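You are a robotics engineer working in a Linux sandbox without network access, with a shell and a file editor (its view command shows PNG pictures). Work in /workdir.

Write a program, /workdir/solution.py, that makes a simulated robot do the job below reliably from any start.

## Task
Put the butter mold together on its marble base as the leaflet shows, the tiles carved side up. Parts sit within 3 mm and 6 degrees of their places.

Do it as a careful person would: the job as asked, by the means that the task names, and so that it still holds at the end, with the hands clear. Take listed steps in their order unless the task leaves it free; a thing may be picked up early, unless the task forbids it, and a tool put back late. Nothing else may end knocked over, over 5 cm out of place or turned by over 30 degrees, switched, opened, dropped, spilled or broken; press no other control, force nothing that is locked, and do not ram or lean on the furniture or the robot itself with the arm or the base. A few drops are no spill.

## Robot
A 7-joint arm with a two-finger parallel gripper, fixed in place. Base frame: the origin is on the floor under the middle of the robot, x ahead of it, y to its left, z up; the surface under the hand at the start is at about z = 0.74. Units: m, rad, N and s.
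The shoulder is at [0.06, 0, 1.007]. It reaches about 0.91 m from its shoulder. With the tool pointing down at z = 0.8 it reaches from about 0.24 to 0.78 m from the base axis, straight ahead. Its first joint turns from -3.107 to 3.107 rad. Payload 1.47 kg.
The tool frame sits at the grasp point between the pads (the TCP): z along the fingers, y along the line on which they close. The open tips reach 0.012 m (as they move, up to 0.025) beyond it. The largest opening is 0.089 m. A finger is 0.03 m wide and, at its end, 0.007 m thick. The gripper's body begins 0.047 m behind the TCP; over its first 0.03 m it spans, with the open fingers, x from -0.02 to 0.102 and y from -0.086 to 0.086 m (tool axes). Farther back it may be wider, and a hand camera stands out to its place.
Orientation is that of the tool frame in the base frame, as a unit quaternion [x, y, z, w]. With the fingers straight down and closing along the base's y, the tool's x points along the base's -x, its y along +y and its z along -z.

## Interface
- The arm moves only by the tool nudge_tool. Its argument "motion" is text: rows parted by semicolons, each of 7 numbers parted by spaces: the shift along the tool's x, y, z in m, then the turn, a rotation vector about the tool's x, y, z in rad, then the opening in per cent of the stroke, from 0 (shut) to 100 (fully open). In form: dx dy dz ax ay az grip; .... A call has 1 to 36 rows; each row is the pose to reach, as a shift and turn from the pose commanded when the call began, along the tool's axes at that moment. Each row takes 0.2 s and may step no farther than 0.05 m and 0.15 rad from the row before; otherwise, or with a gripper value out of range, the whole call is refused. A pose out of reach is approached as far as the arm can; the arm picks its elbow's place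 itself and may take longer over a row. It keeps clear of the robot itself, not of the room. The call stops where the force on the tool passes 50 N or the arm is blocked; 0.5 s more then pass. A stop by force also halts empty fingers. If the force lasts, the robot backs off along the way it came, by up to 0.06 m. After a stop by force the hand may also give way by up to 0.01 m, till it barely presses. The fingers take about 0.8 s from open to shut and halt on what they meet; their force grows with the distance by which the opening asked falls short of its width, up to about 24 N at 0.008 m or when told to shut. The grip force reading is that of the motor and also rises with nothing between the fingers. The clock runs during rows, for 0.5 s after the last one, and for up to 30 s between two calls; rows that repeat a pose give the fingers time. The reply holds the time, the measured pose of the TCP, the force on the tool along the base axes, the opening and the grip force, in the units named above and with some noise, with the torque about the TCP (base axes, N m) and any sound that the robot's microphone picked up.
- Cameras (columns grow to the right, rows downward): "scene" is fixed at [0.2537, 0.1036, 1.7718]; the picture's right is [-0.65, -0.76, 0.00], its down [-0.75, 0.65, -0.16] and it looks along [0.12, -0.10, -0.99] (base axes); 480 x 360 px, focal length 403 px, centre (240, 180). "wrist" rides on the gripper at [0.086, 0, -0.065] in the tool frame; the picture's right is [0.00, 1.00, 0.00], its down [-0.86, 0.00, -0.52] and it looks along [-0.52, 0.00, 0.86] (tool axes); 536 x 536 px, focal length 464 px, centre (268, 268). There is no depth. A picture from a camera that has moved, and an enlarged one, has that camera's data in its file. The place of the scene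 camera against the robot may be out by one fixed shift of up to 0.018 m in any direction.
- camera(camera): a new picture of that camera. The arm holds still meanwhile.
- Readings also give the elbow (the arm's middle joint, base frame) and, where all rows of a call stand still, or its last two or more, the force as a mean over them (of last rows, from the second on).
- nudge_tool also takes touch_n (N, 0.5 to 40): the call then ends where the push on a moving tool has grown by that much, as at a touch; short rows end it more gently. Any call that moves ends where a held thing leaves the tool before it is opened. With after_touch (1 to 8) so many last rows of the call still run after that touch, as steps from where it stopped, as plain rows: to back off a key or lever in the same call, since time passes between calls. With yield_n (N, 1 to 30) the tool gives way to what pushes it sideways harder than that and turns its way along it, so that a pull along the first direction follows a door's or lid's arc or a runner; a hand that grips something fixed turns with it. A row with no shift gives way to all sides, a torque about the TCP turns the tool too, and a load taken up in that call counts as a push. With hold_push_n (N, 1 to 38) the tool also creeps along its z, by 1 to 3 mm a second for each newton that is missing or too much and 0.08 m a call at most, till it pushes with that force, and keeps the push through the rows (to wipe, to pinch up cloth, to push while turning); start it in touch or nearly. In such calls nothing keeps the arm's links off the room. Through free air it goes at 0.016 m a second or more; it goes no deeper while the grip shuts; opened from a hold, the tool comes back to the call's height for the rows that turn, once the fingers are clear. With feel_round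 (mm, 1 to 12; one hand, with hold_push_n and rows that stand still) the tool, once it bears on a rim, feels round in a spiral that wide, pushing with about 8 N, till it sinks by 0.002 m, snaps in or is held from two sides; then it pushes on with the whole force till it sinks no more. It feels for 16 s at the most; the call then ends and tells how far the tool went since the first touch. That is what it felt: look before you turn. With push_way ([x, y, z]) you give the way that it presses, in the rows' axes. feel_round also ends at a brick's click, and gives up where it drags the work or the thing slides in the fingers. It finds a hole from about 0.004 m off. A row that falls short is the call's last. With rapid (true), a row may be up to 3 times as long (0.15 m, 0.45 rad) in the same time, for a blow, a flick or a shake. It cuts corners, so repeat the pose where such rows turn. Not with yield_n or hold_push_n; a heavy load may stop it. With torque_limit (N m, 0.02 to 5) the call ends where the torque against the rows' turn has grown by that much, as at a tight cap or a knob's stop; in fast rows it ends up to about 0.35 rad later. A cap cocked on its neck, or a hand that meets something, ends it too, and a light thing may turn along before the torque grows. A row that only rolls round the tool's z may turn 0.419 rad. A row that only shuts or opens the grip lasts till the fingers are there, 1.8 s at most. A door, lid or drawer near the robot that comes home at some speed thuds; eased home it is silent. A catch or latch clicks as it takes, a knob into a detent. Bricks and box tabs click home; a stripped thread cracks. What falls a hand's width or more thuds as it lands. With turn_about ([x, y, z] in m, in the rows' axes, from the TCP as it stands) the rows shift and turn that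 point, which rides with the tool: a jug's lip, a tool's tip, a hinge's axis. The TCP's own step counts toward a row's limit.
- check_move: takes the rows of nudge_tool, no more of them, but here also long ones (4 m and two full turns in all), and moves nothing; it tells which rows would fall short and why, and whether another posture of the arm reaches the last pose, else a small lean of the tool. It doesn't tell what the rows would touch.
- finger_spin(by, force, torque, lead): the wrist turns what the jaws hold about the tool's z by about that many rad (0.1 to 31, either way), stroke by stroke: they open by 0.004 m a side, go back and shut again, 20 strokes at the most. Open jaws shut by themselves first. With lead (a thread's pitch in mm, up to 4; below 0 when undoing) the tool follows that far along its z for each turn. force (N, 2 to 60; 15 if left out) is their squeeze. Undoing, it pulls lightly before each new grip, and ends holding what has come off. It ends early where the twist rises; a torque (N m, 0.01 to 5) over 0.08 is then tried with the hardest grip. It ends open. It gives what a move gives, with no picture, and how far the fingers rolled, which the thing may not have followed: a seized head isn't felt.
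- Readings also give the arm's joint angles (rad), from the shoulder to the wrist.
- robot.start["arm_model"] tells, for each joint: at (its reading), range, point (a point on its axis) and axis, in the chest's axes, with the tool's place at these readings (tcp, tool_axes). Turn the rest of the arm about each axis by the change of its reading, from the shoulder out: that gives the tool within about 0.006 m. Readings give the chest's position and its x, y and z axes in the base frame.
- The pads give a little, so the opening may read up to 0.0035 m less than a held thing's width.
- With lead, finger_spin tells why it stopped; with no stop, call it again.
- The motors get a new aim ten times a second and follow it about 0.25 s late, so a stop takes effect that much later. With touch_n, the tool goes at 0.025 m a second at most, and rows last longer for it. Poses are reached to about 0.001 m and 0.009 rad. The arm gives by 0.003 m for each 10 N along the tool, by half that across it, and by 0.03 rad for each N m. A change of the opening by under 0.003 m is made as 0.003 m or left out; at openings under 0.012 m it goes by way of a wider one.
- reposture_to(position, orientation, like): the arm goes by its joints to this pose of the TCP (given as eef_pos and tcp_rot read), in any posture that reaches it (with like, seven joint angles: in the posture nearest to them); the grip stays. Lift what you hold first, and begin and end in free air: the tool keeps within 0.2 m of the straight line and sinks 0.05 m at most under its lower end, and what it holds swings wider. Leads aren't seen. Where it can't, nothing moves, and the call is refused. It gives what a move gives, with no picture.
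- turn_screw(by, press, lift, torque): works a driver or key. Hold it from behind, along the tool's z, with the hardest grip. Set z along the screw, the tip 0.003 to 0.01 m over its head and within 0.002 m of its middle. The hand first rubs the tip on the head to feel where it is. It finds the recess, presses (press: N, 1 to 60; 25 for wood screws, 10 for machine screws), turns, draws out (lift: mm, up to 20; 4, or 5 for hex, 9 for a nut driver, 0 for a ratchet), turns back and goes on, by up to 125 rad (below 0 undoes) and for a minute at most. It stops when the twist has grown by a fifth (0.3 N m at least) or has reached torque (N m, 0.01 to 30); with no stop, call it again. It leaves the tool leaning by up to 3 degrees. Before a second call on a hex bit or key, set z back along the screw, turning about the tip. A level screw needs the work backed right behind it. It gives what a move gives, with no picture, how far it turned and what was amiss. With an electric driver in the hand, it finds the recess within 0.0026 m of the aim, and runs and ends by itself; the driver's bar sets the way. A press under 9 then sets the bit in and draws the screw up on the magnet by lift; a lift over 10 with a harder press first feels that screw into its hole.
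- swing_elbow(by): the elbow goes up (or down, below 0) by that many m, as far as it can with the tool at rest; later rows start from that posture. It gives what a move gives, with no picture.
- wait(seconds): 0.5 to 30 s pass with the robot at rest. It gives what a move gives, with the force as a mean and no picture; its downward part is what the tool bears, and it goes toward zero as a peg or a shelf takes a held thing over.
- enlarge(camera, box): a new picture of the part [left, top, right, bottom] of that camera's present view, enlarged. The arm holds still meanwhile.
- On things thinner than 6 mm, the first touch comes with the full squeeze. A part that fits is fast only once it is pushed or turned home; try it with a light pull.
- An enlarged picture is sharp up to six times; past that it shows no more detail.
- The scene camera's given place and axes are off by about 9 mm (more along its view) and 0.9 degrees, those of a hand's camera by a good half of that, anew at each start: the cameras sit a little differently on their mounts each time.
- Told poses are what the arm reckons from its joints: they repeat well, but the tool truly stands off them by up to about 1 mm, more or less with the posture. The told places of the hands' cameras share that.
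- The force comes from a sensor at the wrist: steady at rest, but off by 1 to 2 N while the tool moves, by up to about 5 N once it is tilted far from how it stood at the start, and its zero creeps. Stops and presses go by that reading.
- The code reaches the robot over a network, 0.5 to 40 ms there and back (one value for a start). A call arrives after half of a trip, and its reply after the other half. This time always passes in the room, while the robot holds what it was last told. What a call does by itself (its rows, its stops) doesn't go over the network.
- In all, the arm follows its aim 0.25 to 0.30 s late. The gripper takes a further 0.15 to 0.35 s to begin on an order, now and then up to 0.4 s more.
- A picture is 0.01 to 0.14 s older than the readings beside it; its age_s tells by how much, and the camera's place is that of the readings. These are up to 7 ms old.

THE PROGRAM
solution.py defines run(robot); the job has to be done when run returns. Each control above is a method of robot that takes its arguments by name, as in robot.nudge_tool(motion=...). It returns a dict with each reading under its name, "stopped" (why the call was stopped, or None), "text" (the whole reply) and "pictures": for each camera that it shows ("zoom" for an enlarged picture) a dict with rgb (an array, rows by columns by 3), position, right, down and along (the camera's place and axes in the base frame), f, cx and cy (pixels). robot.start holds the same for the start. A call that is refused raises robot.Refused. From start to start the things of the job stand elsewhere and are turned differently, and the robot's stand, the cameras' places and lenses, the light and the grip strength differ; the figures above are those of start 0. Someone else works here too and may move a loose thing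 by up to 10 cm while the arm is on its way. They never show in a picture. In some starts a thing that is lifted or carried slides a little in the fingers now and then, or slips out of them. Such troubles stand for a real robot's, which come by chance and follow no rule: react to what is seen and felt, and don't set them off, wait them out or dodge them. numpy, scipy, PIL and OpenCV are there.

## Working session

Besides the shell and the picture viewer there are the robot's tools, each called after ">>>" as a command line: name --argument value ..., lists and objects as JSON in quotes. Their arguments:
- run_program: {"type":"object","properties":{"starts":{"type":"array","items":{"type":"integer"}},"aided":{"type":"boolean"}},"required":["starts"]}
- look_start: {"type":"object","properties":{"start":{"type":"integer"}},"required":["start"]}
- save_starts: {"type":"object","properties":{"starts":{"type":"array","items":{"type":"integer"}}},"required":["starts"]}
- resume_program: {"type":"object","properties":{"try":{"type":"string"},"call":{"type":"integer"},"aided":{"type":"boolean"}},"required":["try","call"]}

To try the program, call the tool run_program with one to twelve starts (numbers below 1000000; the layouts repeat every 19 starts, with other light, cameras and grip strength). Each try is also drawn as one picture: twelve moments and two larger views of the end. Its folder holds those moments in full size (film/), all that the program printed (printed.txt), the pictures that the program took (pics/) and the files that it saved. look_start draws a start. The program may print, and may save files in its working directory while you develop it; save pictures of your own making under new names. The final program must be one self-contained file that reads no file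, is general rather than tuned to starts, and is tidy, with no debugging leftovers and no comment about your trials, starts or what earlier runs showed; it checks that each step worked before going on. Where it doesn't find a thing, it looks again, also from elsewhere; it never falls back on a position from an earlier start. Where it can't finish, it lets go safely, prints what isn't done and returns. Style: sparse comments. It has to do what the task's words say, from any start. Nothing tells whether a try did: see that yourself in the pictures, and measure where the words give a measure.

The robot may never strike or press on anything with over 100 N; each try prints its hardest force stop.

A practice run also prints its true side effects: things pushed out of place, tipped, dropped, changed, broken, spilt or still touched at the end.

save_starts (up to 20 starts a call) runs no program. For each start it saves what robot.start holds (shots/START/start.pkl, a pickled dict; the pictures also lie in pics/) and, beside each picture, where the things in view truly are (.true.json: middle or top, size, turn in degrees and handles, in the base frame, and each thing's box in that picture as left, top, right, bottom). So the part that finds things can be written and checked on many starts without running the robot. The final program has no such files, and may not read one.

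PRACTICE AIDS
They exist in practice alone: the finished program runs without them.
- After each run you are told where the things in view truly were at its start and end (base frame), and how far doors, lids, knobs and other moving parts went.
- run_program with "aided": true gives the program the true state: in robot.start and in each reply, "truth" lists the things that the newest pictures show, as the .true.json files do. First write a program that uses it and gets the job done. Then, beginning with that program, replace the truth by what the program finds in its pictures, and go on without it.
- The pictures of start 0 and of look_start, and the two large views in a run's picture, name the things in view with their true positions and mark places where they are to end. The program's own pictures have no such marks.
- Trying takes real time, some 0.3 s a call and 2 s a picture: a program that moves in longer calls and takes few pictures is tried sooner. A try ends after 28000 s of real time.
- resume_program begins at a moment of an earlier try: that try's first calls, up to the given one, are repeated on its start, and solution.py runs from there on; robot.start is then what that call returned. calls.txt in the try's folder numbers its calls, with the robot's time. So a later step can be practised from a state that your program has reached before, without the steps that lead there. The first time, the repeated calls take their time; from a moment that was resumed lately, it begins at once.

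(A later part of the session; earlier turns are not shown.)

```bash
cd /workdir && cat src/30_vision.py
```

```text
# ---------------------------------------------------------------- pictures and edge fitting

def sample(image, uv):
    uv = np.asarray(uv, np.float32)
    flat = uv.reshape(1, -1, 2)
    parts = [cv2.remap(image, flat[:, i:i + 30000], None, cv2.INTER_LINEAR, borderMode=cv2.BORDER_REPLICATE)[0]
             for i in range(0, flat.shape[1], 30000)]
    return np.concatenate(parts or [np.zeros(0)]).reshape(uv.shape[:-1] + image.shape[2:])


def edge_field(image):
    """Edge strength from 0 to 1, with twice the angle of the edge's normal as its phase."""
    gx, gy = (cv2.Sobel(image, cv2.CV_32F, i, 1 - i, scale=0.25) for i in (1, 0))
    field = (gx * gx - gy * gy).sum(2) + 2j * (gx * gy).sum(2)
    size = np.abs(field) + 1e-6
    return (field / size * np.tanh(np.sqrt(size) / (image.mean(2) + 20) / 0.15)).astype(np.complex64)


class Lens:
    """What is learnt about the wrist camera: its place on the tool, its error, the table's colour."""

    def __init__(self):
        self.mount, self.error, self.white = np.eye(4), np.eye(4), np.zeros(2)
        self._mounts = []

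    def note(self, mount):
        self._mounts.append(mount)
        mean = np.mean(self._mounts, 0)
        self.mount = pose(mean[:3, 3], nearest_rotation(mean[:3, :3]))

    def balance(self, views):
        chroma = np.concatenate([v.chroma[::6, ::6].reshape(-1, 2) for v in views])
        light = np.concatenate([v.image[::6, ::6].max(2).ravel() for v in views])
        usable = light < 250
        self.white = np.median(chroma[usable & (light > np.median(light[usable]))], 0)


class View:
    def __init__(self, picture, lens, opening):
        self.lens, self.f = lens, picture["f"]
        self.middle = np.array([picture["cx"], picture["cy"]]) - 0.5
        axes = np.stack([picture["right"], picture["down"], picture["along"]], 1)
        self.told = pose(picture["position"], nearest_rotation(axes))
        self.image = cv2.GaussianBlur(np.asarray(picture["rgb"], np.float32), (0, 0), 0.7)
        self.chroma = -np.diff(np.log(cv2.GaussianBlur(self.image, (0, 0), 0.7) + 3), axis=2)
        self.size = np.array(self.image.shape[1::-1])
        self.hand_shape = hand_shape(opening)
        self.hand_shape.boxes = self.hand_shape.boxes[:6]
        self._bins = {}

    @property
    def T(self):
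        return self.told @ self.lens.error

    @property
    def tool(self):
        return self.told @ inv(self.lens.mount)

    @property
    def fingers(self):
        return Body("hand", self.tool, self.hand_shape)

    @property
    def wood(self):
        a, b = np.moveaxis(self.chroma - self.lens.white, 2, 0)
        return np.clip((np.minimum(a + b, 3 * a) - 0.2) / 0.2, 0, 1).astype(np.float32)

    def project(self, points):
        P = apply(inv(self.T), points)
        return P[..., :2] / np.maximum(P[..., 2:], 1e-3) * self.f + self.middle

    def shows(self, points, blockers=(), border=4):
        uv, eye = self.project(points), self.T[:3, 3]
        seen = ((uv > border) & (uv < self.size - 1 - border)).all(1)
        for body, grow in [(b, 0.4 * MM) for b in blockers] + [(self.fingers, 1.5 * MM)]:
            back = inv(body.T)
            seen[seen] = ~body.shape.hides(apply(back, eye), apply(back, points[seen]), grow)
        return seen

    def mask(self, bodies):
        """1 where neither the fingers nor these bodies cover the picture."""
        free = np.ones(self.image.shape[:2], np.uint8)
        for body in list(bodies) + [self.fingers]:
            for corners in apply(body.T, box_corners(body.shape.boxes + [[-2 * MM], [2 * MM]])):
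                uv = np.clip(self.project(corners), -4000, 4000)
                cv2.fillConvexPoly(free, cv2.convexHull(uv.astype(np.int32)), 0)
        return free

    def bins(self, slack):
        """Edge strength in eight directions, widened by some pixels."""
        if slack not in self._bins:
            field = edge_field(self.image)
            size = np.abs(field) + 1e-6
            disc = cv2.getStructuringElement(cv2.MORPH_ELLIPSE, (2 * slack + 1,) * 2)
            layers = (size * np.maximum((field * np.exp(-0.25j * np.pi * k)).real / size, 0) ** 3 for k in range(8))
            self._bins[slack] = np.array([cv2.GaussianBlur(cv2.dilate(m.astype(np.float32), disc), (0, 0), 1.0)
                                          for m in layers])
        return self._bins[slack]

    def outline(self, bodies, blockers=()):
        """Visible edge points of the bodies, their pixels and the edges' normals in the picture."""
        points, along = [], []
        for body in bodies:
            eye = apply(inv(body.T), self.T[:3, 3])
            P, D = body.shape.contour(eye)
            keep = ~body.shape.hides(eye, P, -0.15 * MM)
            P, D = apply(body.T, P[keep]), D[keep] @ body.T[:3, :3].T
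            keep = self.shows(P, [b for b in list(bodies) + list(blockers) if b is not body])
            points.append(P[keep])
            along.append(D[keep])
        points, along = np.concatenate(points), np.concatenate(along)
        uv = self.project(points)
        tangent = unit(self.project(points + 1e-4 * along) - uv)
        return points, uv, np.c_[-tangent[:, 1], tangent[:, 0]]

    def match(self, uv, normal, spread):
        """Offsets in pixels to the likeliest edge along each normal, and whether there is one."""
        steps = np.arange(-np.ceil(2 * spread + 1), np.ceil(2 * spread + 1) + 0.1, 0.5)
        line = uv[:, None] + normal[:, None] * steps[None, :, None]
        across = np.c_[-normal[:, 1], normal[:, 0]][:, None]
        profile = sum(sample(self.image, line + s * across) for s in (-1.5, 0, 1.5)) / 3
        slope = np.linalg.norm(profile[:, 2:] - profile[:, :-2], axis=2)
        left, mid, right, steps = slope[:, :-2], slope[:, 1:-1], slope[:, 2:], steps[2:-2]
        contrast = mid / (profile[:, 2:-2].mean(2) + 20)
        peak = (mid >= right) & (mid > left) & (contrast > 0.035)
        merit = peak * np.minimum(contrast, 0.2) * np.exp(-(steps / spread) ** 2 / 2)
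        best = np.arange(len(uv)), merit.argmax(1)
        a, b, c = left[best], mid[best], right[best]
        return steps[best[1]] + 0.25 * (a - c) / np.minimum(a - 2 * b + c, -1e-9), merit[best] > 0.003

    def jacobian(self, points, normal, frame):
        """How far the edge points move along their normals for a small twist in the frame."""
        P = apply(inv(self.T), points)
        g = np.c_[normal, -(normal * P[:, :2]).sum(1) / P[:, 2]] * self.f / P[:, 2:]
        g = g @ self.T[:3, :3].T @ frame[:3, :3]
        return np.c_[g, np.cross(apply(inv(frame), points), g)]


def moved(bodies, D):
    return [Body(b.kind, D @ b.T, b.shape) for b in bodies]


def search(bodies, views, frame, reach, blockers=(), slack=2):
    """The twist in the frame, on a grid within reach, that best lays the bodies' edges on the pictures'."""
    sets = []
    for view in views:
        points, _, normal = view.outline(bodies, blockers)
        if len(points) >= 10:
            pick = np.linspace(0, len(points) - 1, min(len(points), 160)).astype(int)
            sets.append((view, points[pick], normal[pick]))
    if not sets:
        return np.eye(4)
    rate = np.max([np.percentile(np.abs(v.jacobian(P, n, frame)), 85, axis=0) for v, P, n in sets], 0)
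    counts = np.ceil(np.array(reach) * rate / (slack + 1.5)).astype(int)
    while np.prod(2 * counts + 1.0) > 25000:
        counts[counts.argmax()] -= 1
    grid = np.stack(np.meshgrid(*[np.linspace(-r, r, 2 * c + 1) if c else [0.0] for r, c in zip(reach, counts)]), -1)
    grid = grid.reshape(-1, 6)
    turns = Rotation.from_rotvec(grid[:, 3:]).as_matrix().astype(np.float32)
    score = np.zeros(len(grid))
    for view, points, normal in sets:
        C = (inv(view.T) @ frame).astype(np.float32)
        P = apply(inv(frame), points).astype(np.float32) @ (C[:3, :3] @ turns).transpose(0, 2, 1)
        P += apply(C, grid[:, :3]).astype(np.float32)[:, None]
        uv = np.clip(P[..., :2] / P[..., 2:] * view.f + view.middle + 0.5, 0, view.size - 1).astype(int)
        k = np.round(np.arctan2(normal[:, 1], normal[:, 0]) * 8 / np.pi).astype(int) % 8
        score += view.bins(slack)[k, uv[..., 1], uv[..., 0]].sum(1)
    score *= 1 - 0.04 * np.linalg.norm(grid / np.maximum(reach, 1e-9), axis=1)
    return frame @ twist(grid[score.argmax()]) @ inv(frame)


class Fit:
    """Moves the bodies as one until their edges lie on those in the pictures.

    sigma is the uncertainty of their pose as a twist in the frame; D is the move found, support the share of
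    their visible edge points that then lie on an edge, count the number of those points.
    """

    def __init__(self, bodies, views, frame, sigma, blockers=(), reach=None, spreads=(3.0, 2.0, 1.4, 1.2)):
        D = np.eye(4) if reach is None else search(bodies, views, frame, reach, blockers)
        prior = np.diag(1 / np.square(sigma))
        for spread in spreads + (None,):
            H, b, hits = np.zeros((6, 6)), np.zeros(6), [np.zeros(0, bool)]
            for view in views:
                points, uv, normal = view.outline(moved(bodies, D), blockers)
                if len(points) < 10:
                    continue
                offset, found = view.match(uv, normal, spread or 1.0)
                hits.append(found & (np.abs(offset) < 0.9))
                J = view.jacobian(points, normal, frame)
                weight = found / (1 + (offset / (0.35 * (spread or 1.0))) ** 2) * min(1, 300 / len(points)) / 2
                H += J.T @ (J * weight[:, None])
                b += J.T @ (weight * np.where(found, offset, 0))
            if spread:
                step = np.linalg.solve(H + prior, b - prior @ untwist(inv(frame) @ D @ frame))
                D = frame @ twist(step) @ inv(frame) @ D
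        hits = np.concatenate(hits)
        self.D, self.information, self.count = D, H, len(hits)
        self.support = hits.mean() if len(hits) else 0.0
        self.twist = untwist(inv(frame) @ D @ frame)


def calibrate(lens, base, views):
    """Solves for the camera's error and the base's pose from pictures of the base."""
    for reach in ([0.012, 0.012, 0, 0, 0, 0.03], None):
        seen = []
        for view in views:
            frame = shifted(base.T, Z * SLAB_TOP * MM)
            fit = Fit([base], [view], frame, [0.02, 0.02, 0.01, 0.03, 0.03, 0.05], reach=reach)
            if fit.support > 0.45 and fit.count > 200:
                cover = np.linalg.inv(fit.information + np.eye(6)) + np.diag([0.3 * MM] * 3 + [0.0012] * 3) ** 2
                seen.append((view, inv(view.T) @ fit.D @ frame, np.linalg.cholesky(np.linalg.inv(cover)).T))
        if len(seen) < 4:
            return False

        def misfit(x):
            rows = [W @ untwist(inv(frame @ twist(x[6:])) @ v.told @ twist(x[:6]) @ T) for v, T, W in seen]
            level = (frame @ twist(x[6:]))[2, :2] / 0.002
            return np.r_[np.concatenate(rows), x[:3] / 0.006, x[3:6] / 0.012, level]

        x = least_squares(misfit, np.r_[untwist(lens.error), np.zeros(6)], loss="soft_l1", x_scale=MM).x
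        lens.error, top = twist(x[:6]), frame @ twist(x[6:])
        base.T = upright(*top[:3, 3] - Z * SLAB_TOP * MM, heading(top))
    return True
```

```bash
cd /workdir && cat src/35_find.py src/40_arm.py
```

```text
# ---------------------------------------------------------------- finding things

CELL = 2 * MM


class Chart:
    """What the pictures show on one level, as seen from straight above."""

    def __init__(self, views, z, middle, half, hiding=()):
        self.z, self.corner, n = z, np.asarray(middle)[:2] - half, int(2 * half / CELL)
        self.edges, self.count = np.zeros((n, n), np.complex64), np.zeros((n, n), np.float32)
        self.wood, self.light = np.ones((n, n), np.float32), np.zeros((n, n), np.float32)
        for view in views:
            K = np.array([[view.f, 0, view.middle[0]], [0, view.f, view.middle[1]], [0, 0, 1]])
            H = K @ inv(view.T)[:3] @ [[CELL, 0, self.corner[0]], [0, CELL, self.corner[1]], [0, 0, z], [0, 0, 1]]
            blur = max(0.35 * CELL * view.f / max(view.T[2, 3] - z, 0.08) - 0.4, 0.1)
            layers = (cv2.GaussianBlur(view.image, (0, 0), blur), view.wood, view.mask(hiding))
            image, wood, seen = (cv2.warpPerspective(m, H, (n, n), flags=cv2.INTER_LINEAR | cv2.WARP_INVERSE_MAP)
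                                 for m in layers)
            ahead = H[2, 0] * np.arange(n) + H[2, 1] * np.arange(n)[:, None] + H[2, 2] > 0.03
            seen = (cv2.erode(seen, np.ones((5, 5), np.uint8)) > 0) & ahead
            self.edges += edge_field(image) * seen
            self.light += image.mean(2) * seen
            self.wood = np.where(seen, np.minimum(self.wood, wood), self.wood)
            self.count += seen
        self.edges /= np.maximum(self.count, 1)
        self.light /= np.maximum(self.count, 1)
        self.wood *= self.count > 0

    def rectangles(self, size, where, wanted, wooden=True):
        """The best places (x, y, yaw) for a rectangle whose middle lies in the mask."""
        cells = np.argwhere(where)[:, ::-1]
        if not len(cells):
            return []
        hx, hy = np.array(size) / CELL / 2
        u, v = (np.linspace(-0.85, 0.85, int(np.clip(h / 1.5, 2, 10))) * h for h in (hx, hy))
        rings = [np.array([(a, b) for a in p for b in q]) for p, q in (
            (u, (-hy, hy)), ((-hx, hx), v), (u, (-0.4 * hy, 0.4 * hy)), (u, (-hy - 2.5, hy + 2.5)), ((-hx - 2.5, hx + 2.5), v))]
        share = min(hx, hy) / (hx + hy) * 0.6 + 0.2
        n, best, yaws = len(self.wood), np.full(len(cells), -9.0), np.zeros(len(cells))
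        edges, wood = self.edges.ravel(), self.wood.ravel()
        for yaw in np.linspace(0, np.pi, int(np.clip(3 * max(hx, hy), 36, 120)), endpoint=False):
            spots = [np.clip((cells @ (1, n))[:, None] + np.round(r @ rot(Z * yaw)[:2, :2].T).astype(int) @ (1, n), 0, n * n - 1)
                     for r in rings]
            along, across = ((edges[s].mean(1) * np.exp(-2j * yaw)).real for s in spots[:2])
            score = share * across - (1 - share) * along if hx >= hy else (1 - share) * across - share * along
            if wooden:
                inside, beside, beyond = (wood[s].mean(1) for s in spots[2:])
                score += inside - 0.25 * (beside + beyond)
            yaws, best = np.where(score > best, yaw, yaws), np.maximum(score, best)
        found = []
        while len(found) < wanted and best.max() > (0.75 if wooden else 0.12):
            i = best.argmax()
            found.append((*(self.corner + cells[i] * CELL), yaws[i]))
            best[np.linalg.norm(cells - cells[i], axis=1) < max(0.6 * max(hx, hy), 6)] = -9
        return found


def seen_in(body, views, blockers=(), most=5):
    """The pictures that show most of a body."""
    corners = apply(body.T, box_corners(np.array([[body.shape.lo, body.shape.hi]]))[0])
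    worth = np.array([v.shows(corners).mean() ** 2 / np.linalg.norm(v.T[:3, 3] - body.centre) ** 0.5
                      * (v.shows(corners).mean() > 0.3) for v in views])
    return [views[i] for i in np.argsort(-worth)[:most] if worth[i] > 0]


def woodiness(body, views, blockers=()):
    """How much of the body's picture is wood, and how much of its near surroundings."""
    inner, outer = [np.zeros(0)], [np.zeros(0)]
    for view in views:
        points, uv, normal = view.outline([body], blockers)
        eye = apply(inv(body.T), view.T[:3, 3])
        step = (np.linalg.norm(points - view.T[:3, 3], axis=1, keepdims=True) / view.f
                * (normal @ view.T[:3, :2].T))
        for sign in (-1, 1):
            covered = body.shape.hides(eye, eye + 2 * (apply(inv(body.T), points + 3 * sign * step) - eye))
            wood = sample(view.wood, uv + 3 * sign * normal)
            inner.append(wood[covered])
            outer.append(wood[~covered])
    return [w.mean() if len(w) else 0.5 for w in map(np.concatenate, (inner, outer))]


def settle(body, views, blockers=(), slack=0.004, loose=False):
    """Fits a body that rests on something to the pictures; returns the fitted body and how well it fits."""
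    arm = max(body.shape.hi[0], 0.03)
    tilt, height = (0.1, 0.006) if loose else (0.006, 0.001)
    fit = Fit([body], views, pose(body.centre), [0.01, 0.01, height, tilt, tilt, 0.15], blockers,
              [slack, slack, 0, 0, 0, min(slack / arm, 0.25)] if slack else None)
    body = moved([body], fit.D)[0]
    inner, outer = woodiness(body, views, blockers)
    return body, (fit.support - 1.5 * max(0.85 - inner, 0) - 0.2 * outer) * min(fit.count / 60, 1)


def roughness(tile, view, sign, blockers):
    """How strongly the middle of a tile's upper or lower face is patterned; None where it cannot be seen."""
    u = np.linspace(-0.014, 0.014, 36)
    points = apply(tile.T, [(x, y, 0.008 + sign * 0.008) for x in u for y in u])
    seen = view.shows(points, blockers)
    if seen.mean() < 0.4 or sign * unit(view.T[:3, 3] - tile.centre) @ tile.T[:3, 2] < 0.25:
        return None
    patch = np.log(sample(view.image, view.project(points))[:, 0] + 15).reshape(len(u), -1)
    return np.percentile(np.abs(cv2.GaussianBlur(patch, (0, 0), 0.6) - cv2.GaussianBlur(patch, (0, 0), 2.5)).ravel()[seen], 92)


def carved_side_out(tile, view, blockers):
    """The tile's pose with its z pointing out of the carved face."""
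    for sign in (1, -1):
        pattern = roughness(tile, view, sign, blockers)
        if pattern is not None and (pattern > 0.055) != (sign > 0):
            return tile.T @ spun("tile", X)
    return tile.T


def find_base(views, table):
    best, top = (0.0, None), table + SLAB_TOP * MM
    for view in views:
        axis = view.T[:3, 2]
        chart = Chart([view], top, view.T[:3, 3] + axis * (top - view.T[2, 3]) / axis[2], 0.36)
        around = cv2.morphologyEx(cv2.medianBlur(chart.light, 5), cv2.MORPH_CLOSE, np.ones((35, 35), np.uint8))
        sunken = (chart.light < 0.92 * around) & (chart.light > 0.3 * around) & (chart.wood < 0.5)
        where = cv2.erode(sunken.astype(np.uint8), np.ones((11, 11), np.uint8))
        for x, y, yaw in chart.rectangles((0.136, 0.042), where, 3, wooden=False):
            base = Body("base", upright(x, y, table, yaw))
            fit = Fit([base], [view], shifted(base.T, Z * SLAB_TOP * MM), [0.02, 0.02, 0.01, 0.015, 0.015, 0.1],
                      reach=[0.008, 0.008, 0, 0, 0, 0.06])
            T = fit.D @ base.T
            if fit.support * min(fit.count / 450, 1) > best[0]:
                best = fit.support * min(fit.count / 450, 1), Body("base", upright(T[0, 3], T[1, 3], table, heading(T)))
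    return best[1] if best[0] > 0.55 else None


def find_holder(views, table, middle, half, known):
    chart = Chart(views, table + 0.016, middle, half, known)
    where = cv2.erode((cv2.blur(chart.wood, (25, 25)) > 0.55).astype(np.uint8), np.ones((3, 3), np.uint8))
    options = []
    for x, y, yaw in chart.rectangles((0.24, 0.08), where & (chart.count >= 2), 4):
        holder = Body("holder", upright(x, y, table, yaw))
        fit = Fit([holder], seen_in(holder, views), pose(holder.centre), [0.01, 0.01, 0.001, 0.005, 0.005, 0.1], known,
                  [0.008, 0.008, 0, 0, 0, 0.06])
        options.append((moved([holder], fit.D)[0], fit.support))
    holder, support = max(options, key=lambda r: r[1], default=(None, 0))
    return holder if support > 0.4 else None


def overlap(a, b):
    """Whether two bodies would reach into one another."""
    for p, q in ((a, b), (b, a)):
        u = np.linspace(0.1, 0.9, 9)[:, None, None]
        points = (p.shape.boxes[:, 0] * u + p.shape.boxes[:, 1] * (1 - u)).reshape(-1, 3)
        points = apply(inv(q.T) @ p.T, points)[:, None]
        if ((points > q.shape.boxes[:, 0] + MM) & (points < q.shape.boxes[:, 1] - MM)).all(2).any():
            return True
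    return False


def find(kind, number, views, level, middle, half, known, up="+z", loose=False):
    """Candidates for parts of a kind that lie on a level, best first, each with how well it fits."""
    rest, size, height = lying(kind, up)
    solid = [b for b in known if b.kind not in ("holder", "base")]
    chart = Chart(views, level + height - 0.5 * MM, middle, half, solid)
    core = max(int(0.5 * size.min() / CELL), 1)
    where = cv2.erode((chart.wood > 0.5).astype(np.uint8), np.ones((core, core), np.uint8))
    where &= cv2.dilate((np.abs(chart.edges) > 0.35).astype(np.uint8), np.ones((int(size.min() / CELL) + 5,) * 2, np.uint8))
    found = []
    for x, y, yaw in chart.rectangles(size, where & (chart.count >= min(2, len(views))), number + 4):
        turns = (0, np.pi) if kind == "side" or up != "+z" else (0,)
        options = [Body(kind, upright(x, y, level, yaw + turn) @ rest) for turn in turns]
        chosen = seen_in(options[0], views)
        if chosen:
            found.append(max((settle(b, chosen, known, loose=loose) for b in options), key=lambda r: r[1]))
    return sorted((r for r in found if not any(overlap(r[0], b) for b in known if b in solid or kind == "tile")), key=lambda r: -r[1])


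class Floor:
    """The bare table around the base; what lies beyond it may be a leaflet, a wall or anything else."""

    def __init__(self, views, table, base, bodies):
        chart = Chart(views, table, base.centre, 0.7, bodies)
        self.corner, disc = chart.corner, lambda r: cv2.getStructuringElement(cv2.MORPH_ELLIPSE, (2 * r + 1,) * 2)
        edges = np.hypot(*(cv2.GaussianBlur(m.copy(), (0, 0), 1.2) for m in (chart.edges.real, chart.edges.imag)))
        covered = np.zeros(edges.shape, np.uint8)
        for body in bodies:
            for corners in body.corners:
                cv2.fillConvexPoly(covered, cv2.convexHull(self.cells(corners)), 1)
        rough = (edges > 0.17) | (chart.wood > 0.5) | ((chart.count == 0) & (cv2.dilate(covered, disc(12)) == 0))
        plain = (~rough | (cv2.dilate(covered, disc(6)) > 0)).astype(np.uint8)
        labels = cv2.connectedComponents(cv2.morphologyEx(plain, cv2.MORPH_OPEN, disc(6)))[1]
        bare = np.isin(labels, labels[covered > 0]) & (labels > 0)
        _, labels, stats, _ = cv2.connectedComponentsWithStats((~bare).astype(np.uint8))
        bare |= (stats[labels, cv2.CC_STAT_AREA] < 100) | ~np.isin(labels, labels[cv2.dilate(covered, disc(22)) == 0])
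        outside, inside = (cv2.distanceTransform(m.astype(np.uint8), cv2.DIST_L2, 5) for m in (~bare, bare))
        self.distance = (outside - inside) * CELL

    def cells(self, points):
        return np.round((points[..., :2] - self.corner) / CELL).astype(np.int32)

    def beyond(self, points):
        """How far the points lie outside the bare table; negative inside."""
        cells = np.clip(self.cells(points), 0, len(self.distance) - 1)
        return self.distance[cells[..., 1], cells[..., 0]]

# ---------------------------------------------------------------- arm

STROKE = 0.0889
GIVE = 0.0003
SHOULDER = np.array([0.06, 0.0])


def hand(p, yaw, lean=0.0):
    """Tool pose with the fingers down, x along yaw, the tips swung towards x by lean."""
    c, s = np.cos(yaw), np.sin(yaw)
    return pose(p, np.array([[c, s, 0], [s, -c, 0], [0, 0, -1.0]]) @ rot(Y * lean))


def hand_yaw(T):
    return np.arctan2(T[..., 1, 0] + T[..., 0, 1], T[..., 0, 0] - T[..., 1, 1])


def hand_lean(T):
    return np.arctan2(T[..., 2, 0], -T[..., 2, 2])


def bearing(p):
    return np.arctan2(p[..., 1] - SHOULDER[1], p[..., 0] - SHOULDER[0])


def radius_of(p):
    return np.linalg.norm(p[..., :2] - SHOULDER, axis=-1)


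def polar(angle, radius, z):
    return np.array([SHOULDER[0] + radius * np.cos(angle), SHOULDER[1] + radius * np.sin(angle), z])


class Arm:
    """Keeps track of the commanded pose and turns poses in the base frame into rows."""

    def __init__(self, robot):
        self.robot, self.reading, self.opening = robot, robot.start, STROKE
        self.aim = self.measured()
        model = robot.start["arm_model"]
        chest = np.array(robot.start["chest position"])
        self.q0, self.limits = np.array(model["at"]), np.array(model["range"])
        self.pivots, self.axes = np.array(model["point"]) + chest, unit(np.array(model["axis"]))
        self.tool0 = pose(model["tcp"] + chest, nearest_rotation(np.array(model["tool_axes"]).T))

    def measured(self):
        return pose(self.reading["eef_pos"], Rotation.from_quat(self.reading["tcp_rot"]).as_matrix())

    @property
    def width(self):
        return self.reading["grip_width"]

    @property
    def force(self):
        return np.array(self.reading["force"])

    def forward(self, q):
        T, axes, pivots = np.eye(4), [], []
        for axis, pivot, angle in zip(self.axes, self.pivots, q - self.q0):
            axes.append(T[:3, :3] @ axis)
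            pivots.append(apply(T, pivot))
            R = rot(axis * angle)
            T = T @ pose(pivot - R @ pivot, R)
        T = T @ self.tool0
        return T, np.vstack([np.cross(axes, T[:3, 3] - pivots).T, np.array(axes).T]), np.array(pivots)

    def joints(self, T):
        """Elbow-up joint angles for a tool pose, or None where it is out of reach."""
        angle = bearing(T[:3, 3] - 0.15 * T[:3, 2])
        q = np.array([angle, 0.3, 0.0, 1.9, 0.0, 0.9, wrap(angle - hand_yaw(T))])
        free = [0, 1, 3, 4, 5, 6]
        for _ in range(30):
            now, J, _ = self.forward(q)
            error = np.r_[T[:3, 3] - now[:3, 3], rotvec(T[:3, :3] @ now[:3, :3].T)]
            if np.abs(error).max() < 3e-4:
                q[6] = wrap(q[6])
                return q if np.all((q > self.limits[:, 0]) & (q < self.limits[:, 1])) else None
            J = J[:, free]
            step = J.T @ np.linalg.solve(J @ J.T + 2e-5 * np.eye(6), error)
            q[free] += step * min(1, 0.4 / np.abs(step).max())
        return None

    def send(self, path, **options):
        """Run through the poses; returns why the arm stopped early, or None."""
        percent = np.clip(100 * self.opening / STROKE, 0, 100)
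        for i in range(0, len(path), 36):
            part = path[i:i + 36]
            rows = (" ".join("%.6f" % v for v in untwist(inv(self.aim) @ T)) + " %.1f" % percent for T in part)
            self.reading = self.robot.nudge_tool(motion="; ".join(rows), **options)
            self.aim = part[-1]
            if self.reading["stopped"]:
                self.aim = self.measured()
                return self.reading["stopped"]
        return None

    def between(self, A, B, step):
        d = untwist(inv(A) @ B)
        count = int(max(np.linalg.norm(d[:3]) / step, np.linalg.norm(d[3:]) / 0.13)) + 1
        return [A @ twist(d * k / count) for k in range(1, count + 1)]

    def resume(self):
        """In free air: takes the measured pose for the commanded one where the two have drifted apart."""
        drift = untwist(inv(self.aim) @ self.measured())
        if np.linalg.norm(drift[:3]) > 0.0015 or np.linalg.norm(drift[3:]) > 0.012:
            self.aim = self.measured()

    def unload(self, free):
        """Comes up by as much as the arm has given under its push."""
        self.aim = shifted(self.measured(), -Z * GIVE * max(self.force[2] - free, 0))
        self.send([shifted(self.aim, Z * np.round(GIVE * max(self.force[2] - free, 0) / MM) * MM)] * 2)

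    def aim_for(self, want, now, point=np.zeros(3)):
        """The pose to command, in steps that the motors can make, to bring a point of the tool from now to want."""
        turn = rotvec(want[:3, :3] @ now[:3, :3].T)
        R = rot(np.where(np.abs(turn) > 0.0062, turn, 0))
        step = apply(want, point) - R @ now[:3, :3] @ point - now[:3, 3]
        step = np.where(np.abs(step) > 0.58 * MM, np.round(step / MM) * MM, 0)
        return pose(self.aim[:3, 3] + step, R @ self.aim[:3, :3])

    def sweep(self, A, B, dip=0.0):
        """Poses along an arc about the shoulder, the wrist turning the way that its joint allows."""
        a0, a1 = bearing(A[:3, 3]), bearing(B[:3, 3])
        y0, y1 = hand_yaw(A), hand_yaw(B)
        q = self.joints(B)
        roll = wrap(a1 - y1) if q is None else q[6]
        turn = a1 - a0 - roll + self.reading["joint angles"][6]
        turn += wrap(y1 - y0 - turn)
        t0, t1 = (rotvec(hand(0, y)[:3, :3].T @ T[:3, :3]) for y, T in ((y0, A), (y1, B)))
        r0, r1 = radius_of(A[:3, 3]), radius_of(B[:3, 3])
        length = np.linalg.norm([(a1 - a0) * max(r0, r1), abs(r1 - r0) + np.pi * dip, B[2, 3] - A[2, 3]])
        count = int(max(length / 0.04, (abs(turn) + np.linalg.norm(t1 - t0)) * (1.5 if dip else 1) / 0.14)) + 1
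        path = []
        for u in np.arange(1, count + 1) / count:
            r, v = r0 + (r1 - r0) * u, u * u * (3 - 2 * u) if dip else u
            p = polar(a0 + (a1 - a0) * u, max(r - dip * np.sin(np.pi * u), min(r, 0.32)), A[2, 3] + (B[2, 3] - A[2, 3]) * u)
            path.append(hand(p, y0 + turn * v) @ twist(np.r_[0, 0, 0, t0 + (t1 - t0) * v]))
        return path

    def grip(self, opening):
        self.opening = opening
        self.send([self.aim])
```

```bash
cd /workdir && cat src/45_plan.py src/50_bench.py
```

```text
# ---------------------------------------------------------------- planning grasps

PICK_SPARES, RELEASE_SPARE = (0.016, 0.009), 0.008


def pinches(kind):
    """The boxes of a part that the pads can take between them, each with the axis on which they close."""
    shape = SHAPES[kind]
    if kind == "clamp":
        return [(shape.boxes[0], axis) for axis in (0, 1)]
    if kind == "presser":
        return [(shape.boxes[3], 1), (shape.boxes[1], 1), (np.array([[-67, -8, 0], [67, 8, 58]]) * MM, 2)]
    return [(np.array([shape.lo, shape.hi]), axis) for axis in range(3) if shape.hi[axis] - shape.lo[axis] < 0.07]


def transformed(poses, points):
    return points @ poses[:, :3, :3].transpose(0, 2, 1) + poses[:, None, :3, 3]


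@lru_cache(None)
def hand_points(width, spare):
    """Points on the front and the flanks of the space that the hand takes up as it opens by spare."""
    shut, wide = hand_shape(width).boxes, hand_shape(width + spare).boxes
    points = []
    for i, (lo, hi) in enumerate(zip(np.minimum(shut[:, 0], wide[:, 0]), np.maximum(shut[:, 1], wide[:, 1]))):
        step = 0.005 if i < 4 else 0.009 if i < 6 else 0.014
        grid = np.stack(np.meshgrid(*[np.linspace(a, b, int((b - a) / step) + 2) for a, b in zip(lo, hi)]), -1).reshape(-1, 3)
        points.append(grid[(grid[:, 2] == hi[2]) | (grid[:, 0] == lo[0]) | (grid[:, 0] == hi[0])])
    return np.concatenate(points).astype(np.float32)


@lru_cache(None)
def grips(kind):
    """For each width: tool poses in the part's frame, their costs, and which of them differ only in depth."""
    shape, sets = SHAPES[kind], []
    for (lo, hi), axis in pinches(kind):
        half, width = (hi - lo) / 2, hi[axis] - lo[axis]
        tip, (b, c) = tip_reach(width), [k for k in range(3) if k != axis]
        aims = [[0.0] + [s * d for d in [h - 0.01] * int(h > 0.014) + [0.035, 0.06] * int(h > 0.08) for s in (-1, 1)]
                for h in half[[b, c]]]
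        poses, depths = [], np.arange(-14, 7) * MM
        for u, v, sign, angle in product(*aims, (-1, 1), np.arange(24) * np.pi / 12):
            y, z = np.eye(3)[axis] * sign, np.eye(3)[b] * np.cos(angle) + np.eye(3)[c] * np.sin(angle)
            T = pose((lo + hi) / 2 + np.eye(3)[b] * u + np.eye(3)[c] * v - (tip - 0.0085) * z, np.c_[np.cross(y, z), y, z])
            poses.append(np.repeat(T[None], len(depths), 0))
            poses[-1][:, :3, 3] += depths[:, None] * z
        poses, group = np.concatenate(poses), np.repeat(np.arange(len(poses)), len(depths))
        pad = transformed(poses, np.array([(x, 0, tip - d) for x in np.linspace(-12.5, 12.5, 6) * MM for d in (np.arange(8) + 0.5) * 0.0021]))
        cover = np.clip((half - np.abs(pad - (lo + hi) / 2))[..., [b, c]].min(2) / 0.002 + 0.5, 0, 1).mean(1)
        most = np.prod(np.minimum(np.sort(2 * half[[b, c]]), (0.017, 0.03))) / 0.017 / 0.03
        keep = cover > 0.35 * most
        poses, group, cover, pad = poses[keep], group[keep], cover[keep], pad[keep]
        near = [(x, y * (width / 2 + 0.005), tip) for x in (-0.015, 0, 0.015) for y in (-1, 1)]
        near += [(x, 0, z) for x, z in ((-0.012, tip - 0.054), (0.012, tip - 0.054), (-0.028, -0.043), (0.028, -0.043),
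                                        (0.07, -0.056), (0.092, -0.056), (0.116, -0.056), (-0.056, -0.08))]
        near = transformed(poses, np.array(near))[:, :, None]
        keep = ~((near > shape.boxes[:, 0] - 1.5 * MM) & (near < shape.boxes[:, 1] + 1.5 * MM)).all(3).any((1, 2))
        lever = np.abs(pad.mean(1)[:, 0]) / (0.05 if half[0] > 0.03 or kind == "presser" else 0.025)
        cost = 2 * (1 - np.minimum(cover / most, 1)) ** 2 + lever ** 2 + 0.3 * (1 - most) + 2 * width
        sets.append((round(width, 4), poses[keep], cost[keep], group[keep]))
    return sets


class Relief:
    """The heights of what stands around a place, widened a little."""

    def __init__(self, bodies, table, middle):
        self.corner, self.height = middle[:2] - 0.3, np.full((600, 600), table, np.float32)
        for corners in sorted((c for b in bodies for c in b.corners), key=lambda c: c[:, 2].max()):
            hull = cv2.convexHull(np.round((corners[:, :2] - self.corner) / MM * 8).astype(np.int32))
            cv2.fillConvexPoly(self.height, hull, float(corners[:, 2].max()), shift=3)
        self.height = cv2.dilate(self.height, cv2.getStructuringElement(cv2.MORPH_ELLIPSE, (5, 5)))

    def clearance(self, points):
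        cells = np.clip((points[..., :2] - self.corner) / MM + 0.5, 0, 599).astype(np.int32)
        return points[..., 2] - self.height[cells[..., 1], cells[..., 0]]


class Plan:
    """Take the part at grip (the tool in its frame) and bring it to goal: a seat, or a spot on the table."""

    def __init__(self, cost=np.inf, grip=None, width=0.0, spare=0.0, goal=None, turn=None):
        self.cost, self.grip, self.width, self.spare, self.goal, self.turn = cost, grip, width, spare, goal, turn
        self.seat = None


class Planner:
    def __init__(self, arm, floor, table):
        self.arm, self.floor, self.table, self.failed = arm, floor, table, []

    def overhang(self, points, tcp):
        """How far the points stand out over what is not bare table, more than their height allows."""
        excess = self.floor.beyond(points) - np.minimum(0.42 * (points[..., 2] - self.table), 0.04)
        return np.maximum(excess * (radius_of(points) > radius_of(tcp)[..., None] - 0.04), 0).max(-1)

    def stand(self, tools, width, spare, relief, leaning):
        """What it costs to have the hand at these poses; infinite where it would touch something."""
        cost, lean, tcp = np.full(len(tools), np.inf), hand_lean(tools), tools[:, :3, 3]
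        wrist = tcp - 0.27 * tools[:, :3, 2]
        ok = (np.abs(tools[:, 2, 1]) < 0.2) & (lean > -0.6) & (lean < 1.12) & (radius_of(wrist) < 0.76)
        ok &= tcp[:, 2] + tip_reach(width) * tools[:, 2, 2] > self.table
        if ok.any():
            points = transformed(tools[ok].astype(np.float32), hand_points(width, spare))
            room = relief.clearance(points).min(1)
            cost[ok] = np.where(room < 1.1 * MM, np.inf, leaning * (lean[ok] / 0.45) ** 2 + 0.1 * (lean[ok] < -0.1)
                                + 0.15 * np.clip(1 - room / 0.003, 0, 1) + self.overhang(points[:, ::2], tcp[ok]) / 0.006)
        return cost

    def posture(self, tool):
        """What it costs the arm to reach a pose and to rise from it."""
        q, above = self.arm.joints(tool), self.arm.joints(shifted(tool, 0.04 * Z))
        if q is None or above is None or abs(q[6]) > 2.75 or min(q[3], above[3]) < 0.42:
            return np.inf
        pivots = self.arm.forward(q)[2]
        wrist = pivots[5] + 0.055 * np.array([X, -X, Y, -Y, -Z])
        if wrist[:, 2].min() < self.table + 0.07:
            return np.inf
        return (3 * max(abs(q[6]) - 2.2, 0) ** 2 + 4 * max(0.8 - q[3], 0) ** 2 + 4 * max(q[3] - 2.85, 0)
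                + self.overhang(wrist, tool[:3, 3]) / 0.01)

    def carry(self, kind, start, goal, others, seating):
        """The best single grasp that takes a part from start to goal, or to a pose that looks the same."""
        here, there = (Relief(others, self.table, T[:3, 3]) for T in (start, goal))
        options = []
        for width, poses, cost, group in grips(kind):
            picks = np.array([self.stand(start @ poses, width, spare, here, 0.3) + 0.3 * i for i, spare in enumerate(PICK_SPARES)])
            for T in self.failed:
                gap = np.abs(start @ poses - T)
                picks += (gap[:, :3, 3].max(1) < 0.012) & (gap[:, :3, :3].max((1, 2)) < 0.15)
            ok = np.isfinite(picks.min(0))
            poses, cost, group, spares = poses[ok], (cost + picks.min(0))[ok], group[ok], picks.argmin(0)[ok]
            for turn in SYMMETRIES[kind]:
                total = cost + self.stand(goal @ inv(turn) @ poses, width, RELEASE_SPARE, there, 1.4 if seating else 0.1)
                order = np.argsort(total)
                for i in order[np.unique(group[order], return_index=True)[1]]:
                    if np.isfinite(total[i]):
                        options.append(Plan(total[i], poses[i], width, PICK_SPARES[spares[i]], goal, turn))
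        best = Plan()
        for plan in sorted(options, key=lambda p: p.cost)[:250]:
            if plan.cost >= best.cost:
                break
            plan.cost += self.posture(start @ plan.grip)
            if plan.cost < best.cost:
                plan.cost += self.posture(goal @ inv(plan.turn) @ plan.grip)
            best = min(best, plan, key=lambda p: p.cost)
        return best

    def spots(self, kind, up, near, others):
        """Free places on the table for a part that lies one way, the roomiest for each heading."""
        rest = lying(kind, up)[0]
        lo, hi = (f(apply(rest, box_corners(SHAPES[kind].boxes)), axis=(0, 1)) for f in (np.min, np.max))
        outline = np.array(list(product(*[np.linspace(a, b, int((b - a) / 0.012) + 2) for a, b in zip(lo[:2], hi[:2])], [0])))
        taken = (self.floor.distance > 0).astype(np.uint8)
        for corners in (c for b in others for c in b.corners):
            cv2.fillConvexPoly(taken, cv2.convexHull(self.floor.cells(corners)), 1)
        room = cv2.distanceTransform(1 - taken, cv2.DIST_L2, 5) * CELL
        places = np.c_[np.argwhere(room[::5, ::5] > 0.025)[:, ::-1] * 5 * CELL + self.floor.corner]
        places = np.c_[places, np.full(len(places), self.table)]
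        for yaw in np.arange(12) * np.pi / 6 if len(places) else ():
            cells = np.clip(self.floor.cells(places[:, None] + outline @ rot(Z * yaw).T), 0, len(room) - 1)
            free = room[cells[..., 1], cells[..., 0]].min(1)
            merit = (np.minimum(free, 0.07) - 0.25 * np.maximum(np.abs(radius_of(places) - 0.5) - 0.08, 0)
                     - 0.03 * np.linalg.norm(places - near, axis=1) - (free < 0.02))
            if merit.max() > -0.5:
                yield upright(*places[merit.argmax()], yaw) @ rest

    def turns_needed(self, kind):
        """For each way of lying, how many quarter turns in the hand bring the part upright."""
        axes = {up: R[2] for up, R in UP.items()}
        count = {up: 0 for up, a in axes.items() if any((S[:3, :3] @ a)[2] > 0.9 for S in SYMMETRIES[kind])}
        for level in range(3):
            for (up, a), (to, b) in product(axes.items(), repeat=2):
                if count.get(to) == level and any(abs(np.cross(a, b)[axis]) > 0.9 for _, axis in pinches(kind)):
                    count.setdefault(up, level + 1)
        return count

    def detour(self, part, goals, others):
        """The first leg of a way to one of the goals by way of the table, at the cost of the whole way."""
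        needed = self.turns_needed(part.kind)
        now = max(UP, key=lambda up: UP[up][2] @ part.T[2, :3])
        best = Plan()
        for up in UP:
            if needed.get(up) != max(needed[now] - 1, 0) or UP[up][2] @ UP[now][2] < (-0.5 if needed[now] else 0.5):
                continue
            for spot in self.spots(part.kind, up, goals[0][:3, 3], others):
                plan = self.carry(part.kind, part.T, spot, others, False)
                plan.cost += 1.5
                if plan.cost < best.cost and not needed[up]:
                    plan.cost += min(min(self.carry(part.kind, spot, goal, others, True).cost for goal in goals), 30)
                best = min(best, plan, key=lambda p: p.cost)
        return best


# ---------------------------------------------------------------- keeping track of the bench

TABLE = 0.74
SLOT_FLOOR = 0.005
NAMES = {"tile": "carved tile", "side": "grooved side", "end": "end board", "divider": "thin divider",
         "clamp": "pinned clamp", "presser": "triple presser"}


def note(*words):
    pass


class Stuck(Exception):
    """The job cannot go on."""


class Slipped(Exception):
    """The part has left the fingers."""


class Bench:
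    """What stands where, and the moves and pictures that tell it."""

    def __init__(self, robot):
        self.robot, self.arm, self.lens = robot, Arm(robot), Lens()
        self.table, self.base, self.holder, self.parts, self.planner = TABLE, None, None, [], None
        self.held, self.hold, self.grasp, self.held_width = None, None, None, 0.0

    def bodies(self, *but):
        return [b for b in [self.base, self.holder] + self.parts if b and b is not self.held and b not in but]

    def mold(self):
        return [self.base] + [p for p in self.parts if p.seat is not None]

    def seat_pose(self, kind, index):
        return self.base.T @ seat_on_base(kind, index)

    def open_seats(self, kind):
        return [i for i in range(len(STEPS[kind][0])) if not any(p.kind == kind and p.seat == i for p in self.parts)]

    def missing(self, kind):
        return len(STEPS[kind][0]) - sum(p.kind == kind for p in self.parts)

    # ---- moving

    def move(self, path, **options):
        stop = self.arm.send(path, **options)
        if stop and "as was asked" not in stop and "feel_round" not in options:
            note("  stopped:", stop[:200], self.arm.force, self.arm.width * 1000)
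        if self.held and self.arm.width < max(self.held_width - 0.005, 0.0015):
            raise Slipped
        return stop

    def line(self, T, step, **options):
        return self.move(self.arm.between(self.arm.aim, T, step), **options)

    def envelope(self, T):
        """Corner points of the hand and of what it holds."""
        points = box_corners(hand_shape(max(self.arm.opening, self.arm.width)).boxes).reshape(-1, 3)
        if self.held:
            points = np.r_[points, Body(self.held.kind, self.hold).corners.reshape(-1, 3)]
        return apply(T, points)

    def lifted(self, T):
        """The pose raised clear of all that stands on the table, and drawn in if it is out of reach."""
        top = max([b.corners[..., 2].max() for b in self.bodies()] + [self.table + 0.058])
        T = shifted(T, Z * max(top + 0.022 - self.envelope(T)[:, 2].min(), 0))
        for _ in range(12):
            q = self.arm.joints(T)
            if q is not None and q[3] > 0.35 or radius_of(T[:3, 3]) < 0.5:
                break
            T = shifted(T, -0.01 * rot(Z * bearing(T[:3, 3]))[:, 0])
        return T

    def rise(self, height=0.0):
        """The way straight up, by that much at least, until the hand and its load are clear."""
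        start = self.arm.aim
        clear = self.lifted(shifted(start, Z * height))
        if clear[2, 3] - start[2, 3] < MM:
            return []
        above = shifted(start, Z * min(clear[2, 3] - start[2, 3], 0.04))
        return self.arm.between(start, above, 0.015) + self.arm.between(above, clear, 0.025)

    def travel(self, T):
        """Rises, swings over and ends at or above the pose."""
        rise = self.rise()
        A, B = (rise or [self.arm.aim])[-1], self.lifted(T)
        low, options = min(self.envelope(P)[:, 2].min() for P in (A, B)), []
        for dip in (0, 0.05, 0.1, 0.18) if self.planner else (0,):
            path = [shifted(P, Z * max(low - self.envelope(P)[:, 2].min(), 0)) for P in self.arm.sweep(A, B, dip)]
            cost = 0.03 * dip + 0.02 * any(self.arm.joints(P) is None for P in path[1::3])
            if self.planner:
                cost += max(self.planner.overhang(self.envelope(P), P[:3, 3]) for P in path)
            options.append((cost, path))
            if cost < 0.004:
                break
        path = min(options, key=lambda o: o[0])[1]
        self.move(rise + path + path[-1:])
        self.arm.resume()

    # ---- looking

    def look(self):
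        view = View(self.robot.camera(camera="wrist")["pictures"]["wrist"], self.lens, self.arm.width)
        self.lens.note(inv(self.arm.measured()) @ view.told)
        return view

    def facing(self, target, yaw, lean, distance):
        """The tool pose from which the camera looks at a point."""
        camera = hand((0, 0, 0), yaw, lean) @ self.lens.mount
        return hand(target - distance * camera[:3, 2] - camera[:3, 3], yaw, lean)

    def can_stand(self, T):
        return self.arm.joints(T) is not None and not (self.planner and self.planner.overhang(self.envelope(T), T[:3, 3]) > 0)

    def tour(self, poses):
        views = []
        if not self.held:
            self.travel(self.arm.aim) if self.rise() else None
            self.arm.opening = STROKE
        for T in filter(self.can_stand, poses):
            self.travel(T)
            views.append(self.look())
        return views

    def overview(self, shift):
        """Pictures of the whole workplace: the far part, then the near part."""
        scene = self.robot.start["pictures"]["scene"]
        eye, axis = np.array(scene["position"]), np.array(scene["along"])
        middle = bearing(eye + axis * (self.table - eye[2]) / axis[2]) + shift
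        way = 1 if bearing(self.arm.aim[:3, 3]) < middle else -1
        rows = [(a, 0.34, 0.36, 0.85) for a in (-0.8, -0.4, 0, 0.4, 0.8)] + [(a, 0.3, 0.32, 0.4) for a in (0.78, 0.26, -0.26, -0.78)]
        return self.tour(hand(polar(middle + way * a, radius, self.table + z), middle + way * a, lean) for a, radius, z, lean in rows)

    def around(self, target, distance, turns=(1.1, 0.0, -1.1)):
        """Pictures of a place from several sides, as far as the arm and the room allow."""
        poses = []
        for turn in turns:
            options = (self.facing(target, bearing(target) + turn * share, lean, distance) for share, lean in
                       ((1, 0.2), (1, 0.5), (0.7, 0.8), (0.4, 0.6), (0.4, 0.95), (0.2, 1.15)))
            poses += [T for T in options if self.can_stand(T)][:1]
        return self.tour(poses)

    def survey(self):
        """Finds the base, calibrates the camera on it, and finds the parts."""
        for shift in (0, 0.2, -0.2):
            self.base, views = None, self.overview(shift)
            self.lens.balance(views[:5])
            self.base = find_base(views[:5], self.table) or find_base(views[5:], self.table)
            if self.base:
                top, poses = self.base.T[:3, 3] + Z * SLAB_TOP * MM, []
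                way = 1 if bearing(self.arm.aim[:3, 3]) < bearing(top) else -1
                for turn, lean, distance, ahead in ((2.1, 0.2, 0.3, 0), (1.4, 0.85, 0.46, 0.12), (0.6, 0.2, 0.3, 0), (0, 0.75, 0.46, 0.08),
                                                    (-0.6, 0.2, 0.3, 0), (-1.4, 0.85, 0.46, 0.12), (-2.1, 0.2, 0.3, 0)):
                    yaw = bearing(top) + way * turn
                    poses.append(self.facing(top + ahead * rot(Z * yaw)[:, 0], yaw, lean, distance))
                views += self.tour(poses)
                if calibrate(self.lens, self.base, views):
                    self.table = self.base.T[2, 3]
                    if self.fit_mold(views[-1]):
                        break
        else:
            raise Stuck("the marble base was not found")
        note("lens", untwist(self.lens.error) * 1000, self.base.T[:3, 3] * 1000)
        for kind in ("side", "presser", "end", "divider", "tile", "clamp"):
            if kind == "end":
                self.holder = find_holder(views, self.table, self.base.centre, 0.6, self.bodies())
            if kind not in ("end", "divider"):
                self.adopt(find(kind, self.missing(kind), views, self.table, self.base.centre, 0.6, self.bodies()))
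            elif self.holder:
                self.adopt(find(kind, 4, views, self.table + SLOT_FLOOR, self.holder.centre, 0.14, self.bodies()))
        self.planner = Planner(self.arm, Floor(views, self.table, self.base, self.bodies()), self.table)

    def adopt(self, found, least=0.45):
        for body, quality in sorted(found, key=lambda r: -r[1]):
            if quality > least and self.missing(body.kind) and not any(overlap(body, p) for p in self.parts):
                self.parts.append(body)
                note("  found", body.kind, body.centre * 1000, "up", body.T[2, :3], round(quality, 2))

    def pick_out(self, kind, views, middle, half):
        """Looks in the pictures for loose parts of a kind, whichever way they lie and on whatever."""
        places = [(self.table, middle, half)]
        for body in filter(None, (self.base, self.holder)):
            if np.linalg.norm((body.centre - middle)[:2]) < half + 0.1:
                tops = {SLOT_FLOOR, 0.016} if body is self.holder else \
                    {SLAB_TOP * MM} | {round(p.corners[..., 2].max() - self.table, 3) for p in self.mold()[1:]}
                places += [(self.table + top, body.centre, 0.14) for top in sorted(tops)]
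        self.adopt([r for (level, at, size), up in product(places, LIES[kind])
                    for r in find(kind, 1, views, level, at, size, self.bodies(), up, loose=True)], 0.55)

    def hunt(self, kind, near=None):
        """Looks for missing parts of a kind: near a place, then everywhere, then near it from other sides."""
        for stage in (0, 1, 2, 3):
            local = stage % 2 == 0
            if not self.missing(kind) or local and near is None:
                continue
            note("  hunt", kind, stage, near)
            if local:
                middle = np.r_[near[:2], self.table + 0.02]
                views = self.around(middle, 0.33, (1.1, 0.0, -1.1) if stage == 0 else (-1.9, -0.6, 0.6, 1.9))
            else:
                middle = self.base.centre
                views = self.overview(0.2 * (stage - 2)) + self.around(middle, 0.42)
            if len(views) < 2:
                continue
            if kind in ("end", "divider") and self.holder and not local:
                self.holder = find_holder(views, self.table, middle, 0.6, self.bodies(self.holder)) or self.holder
            self.pick_out(kind, views, middle, 0.2 if local else 0.6)

    def lose(self, part):
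        self.parts.remove(part)
        self.hunt(part.kind, part.centre)

    # ---- fitting

    def place_mold(self, T):
        self.base.T = upright(*apply(T, 0.04 * Z) - 0.04 * Z, heading(T))
        for part in self.mold()[1:]:
            part.T = self.seat_pose(part.kind, part.seat)

    def fit_mold(self, view):
        """Updates the pose of the base and of all that is seated on it; False if it is not there."""
        self.place_mold(shifted(self.base.T, Z * (self.table - self.base.T[2, 3]) / 2))
        mold = self.mold()
        blockers = self.bodies(*mold) + ([Body(self.held.kind, view.tool @ self.hold)] if self.held else [])
        fits = [Fit(mold, [view], shifted(self.base.T, 0.04 * Z), [0.005, 0.005, 0.0007, 0.002, 0.002, 0.03], blockers, reach)
                for reach in (None, [0.009, 0.009, 0, 0, 0, 0.05])]
        fit = fits[int(fits[1].support > fits[0].support + 0.03)]
        if np.abs(fit.twist[:3]).max() > MM or fit.support < 0.65:
            note("  mold", fit.twist * 1000, round(fit.support, 2), fit.count)
        if fit.support < 0.42 or fit.count < 40:
            return False
        self.place_mold(fit.D @ self.base.T)
        return True

    def find_mold(self):
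        """Looks for the base again, by the last part seated on it if there is one."""
        for distance in (0.36, 0.44):
            views, mold = self.around(self.base.centre, distance), self.mold()
            last = max(mold, key=lambda b: (b.kind == "side", b.kind == "tile"))
            if last is self.base:
                guesses = [b.T @ S for b in [find_base(views, self.table)] if b for S in (np.eye(4), upright(0, 0, 0, np.pi))]
            else:
                found = find(last.kind, 3, views, last.T[2, 3], self.base.centre, 0.26, [])
                guesses = [b.T @ S @ inv(inv(self.base.T) @ last.T) for b, _ in found[:4] for S in SYMMETRIES[last.kind]]
            moves = [T @ inv(self.base.T) for T in guesses + [self.base.T] if T[2, 2] > 0.9 and T[:3, 0] @ self.base.T[:3, 0] > 0]
            fits = [(Fit(moved(mold, D), views, D @ shifted(self.base.T, 0.04 * Z), [0.005, 0.005, 0.001, 0.002, 0.002, 0.05],
                         reach=[0.005, 0.005, 0, 0, 0, 0.05]), D) for D in moves]
            fit, D = max(fits, key=lambda r: r[0].support * min(r[0].count / 300, 1))
            note("  find mold", untwist(fit.D @ D), fit.support, fit.count)
            if fit.support > 0.5 and fit.count > 150:
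                return self.place_mold(fit.D @ D @ self.base.T)
        raise Stuck("the marble base is no longer to be seen")

    def fit_hold(self, view):
        """Updates the held part's pose in the hand, which is as it was grasped unless it has plainly slid."""
        body, pads = Body(self.held.kind, view.tool @ self.grasp), view.tool @ pose((0, 0, 0.017))
        fit = Fit([body], [view], pads, [0.0007, 0.0004, 0.0005, 0.004, 0.006, 0.005], reach=[0, 0.001, 0, 0, 0, 0])
        if fit.support < 0.85:
            wide = max((Fit([body], [view], pads, [0.01, 0.0004, 0.01, 0.004, tilt, 0.005], reach=[reach, 0.001, reach, 0, turn, 0])
                        for reach, turn, tilt in ((0.005, 0, 0.01), (0.012, 0.3, 0.2))), key=lambda f: f.support)
            if fit.support < 0.7 or wide.support > fit.support + 0.12:
                note("  hold", round(fit.support, 2), fit.count, "wide", wide.twist * 1000, round(wide.support, 2), wide.count)
            if wide.support > fit.support + 0.12:
                fit, self.grasp = wide, inv(view.tool) @ wide.D @ body.T
        self.hold = inv(view.tool) @ fit.D @ body.T
        return fit.support
```

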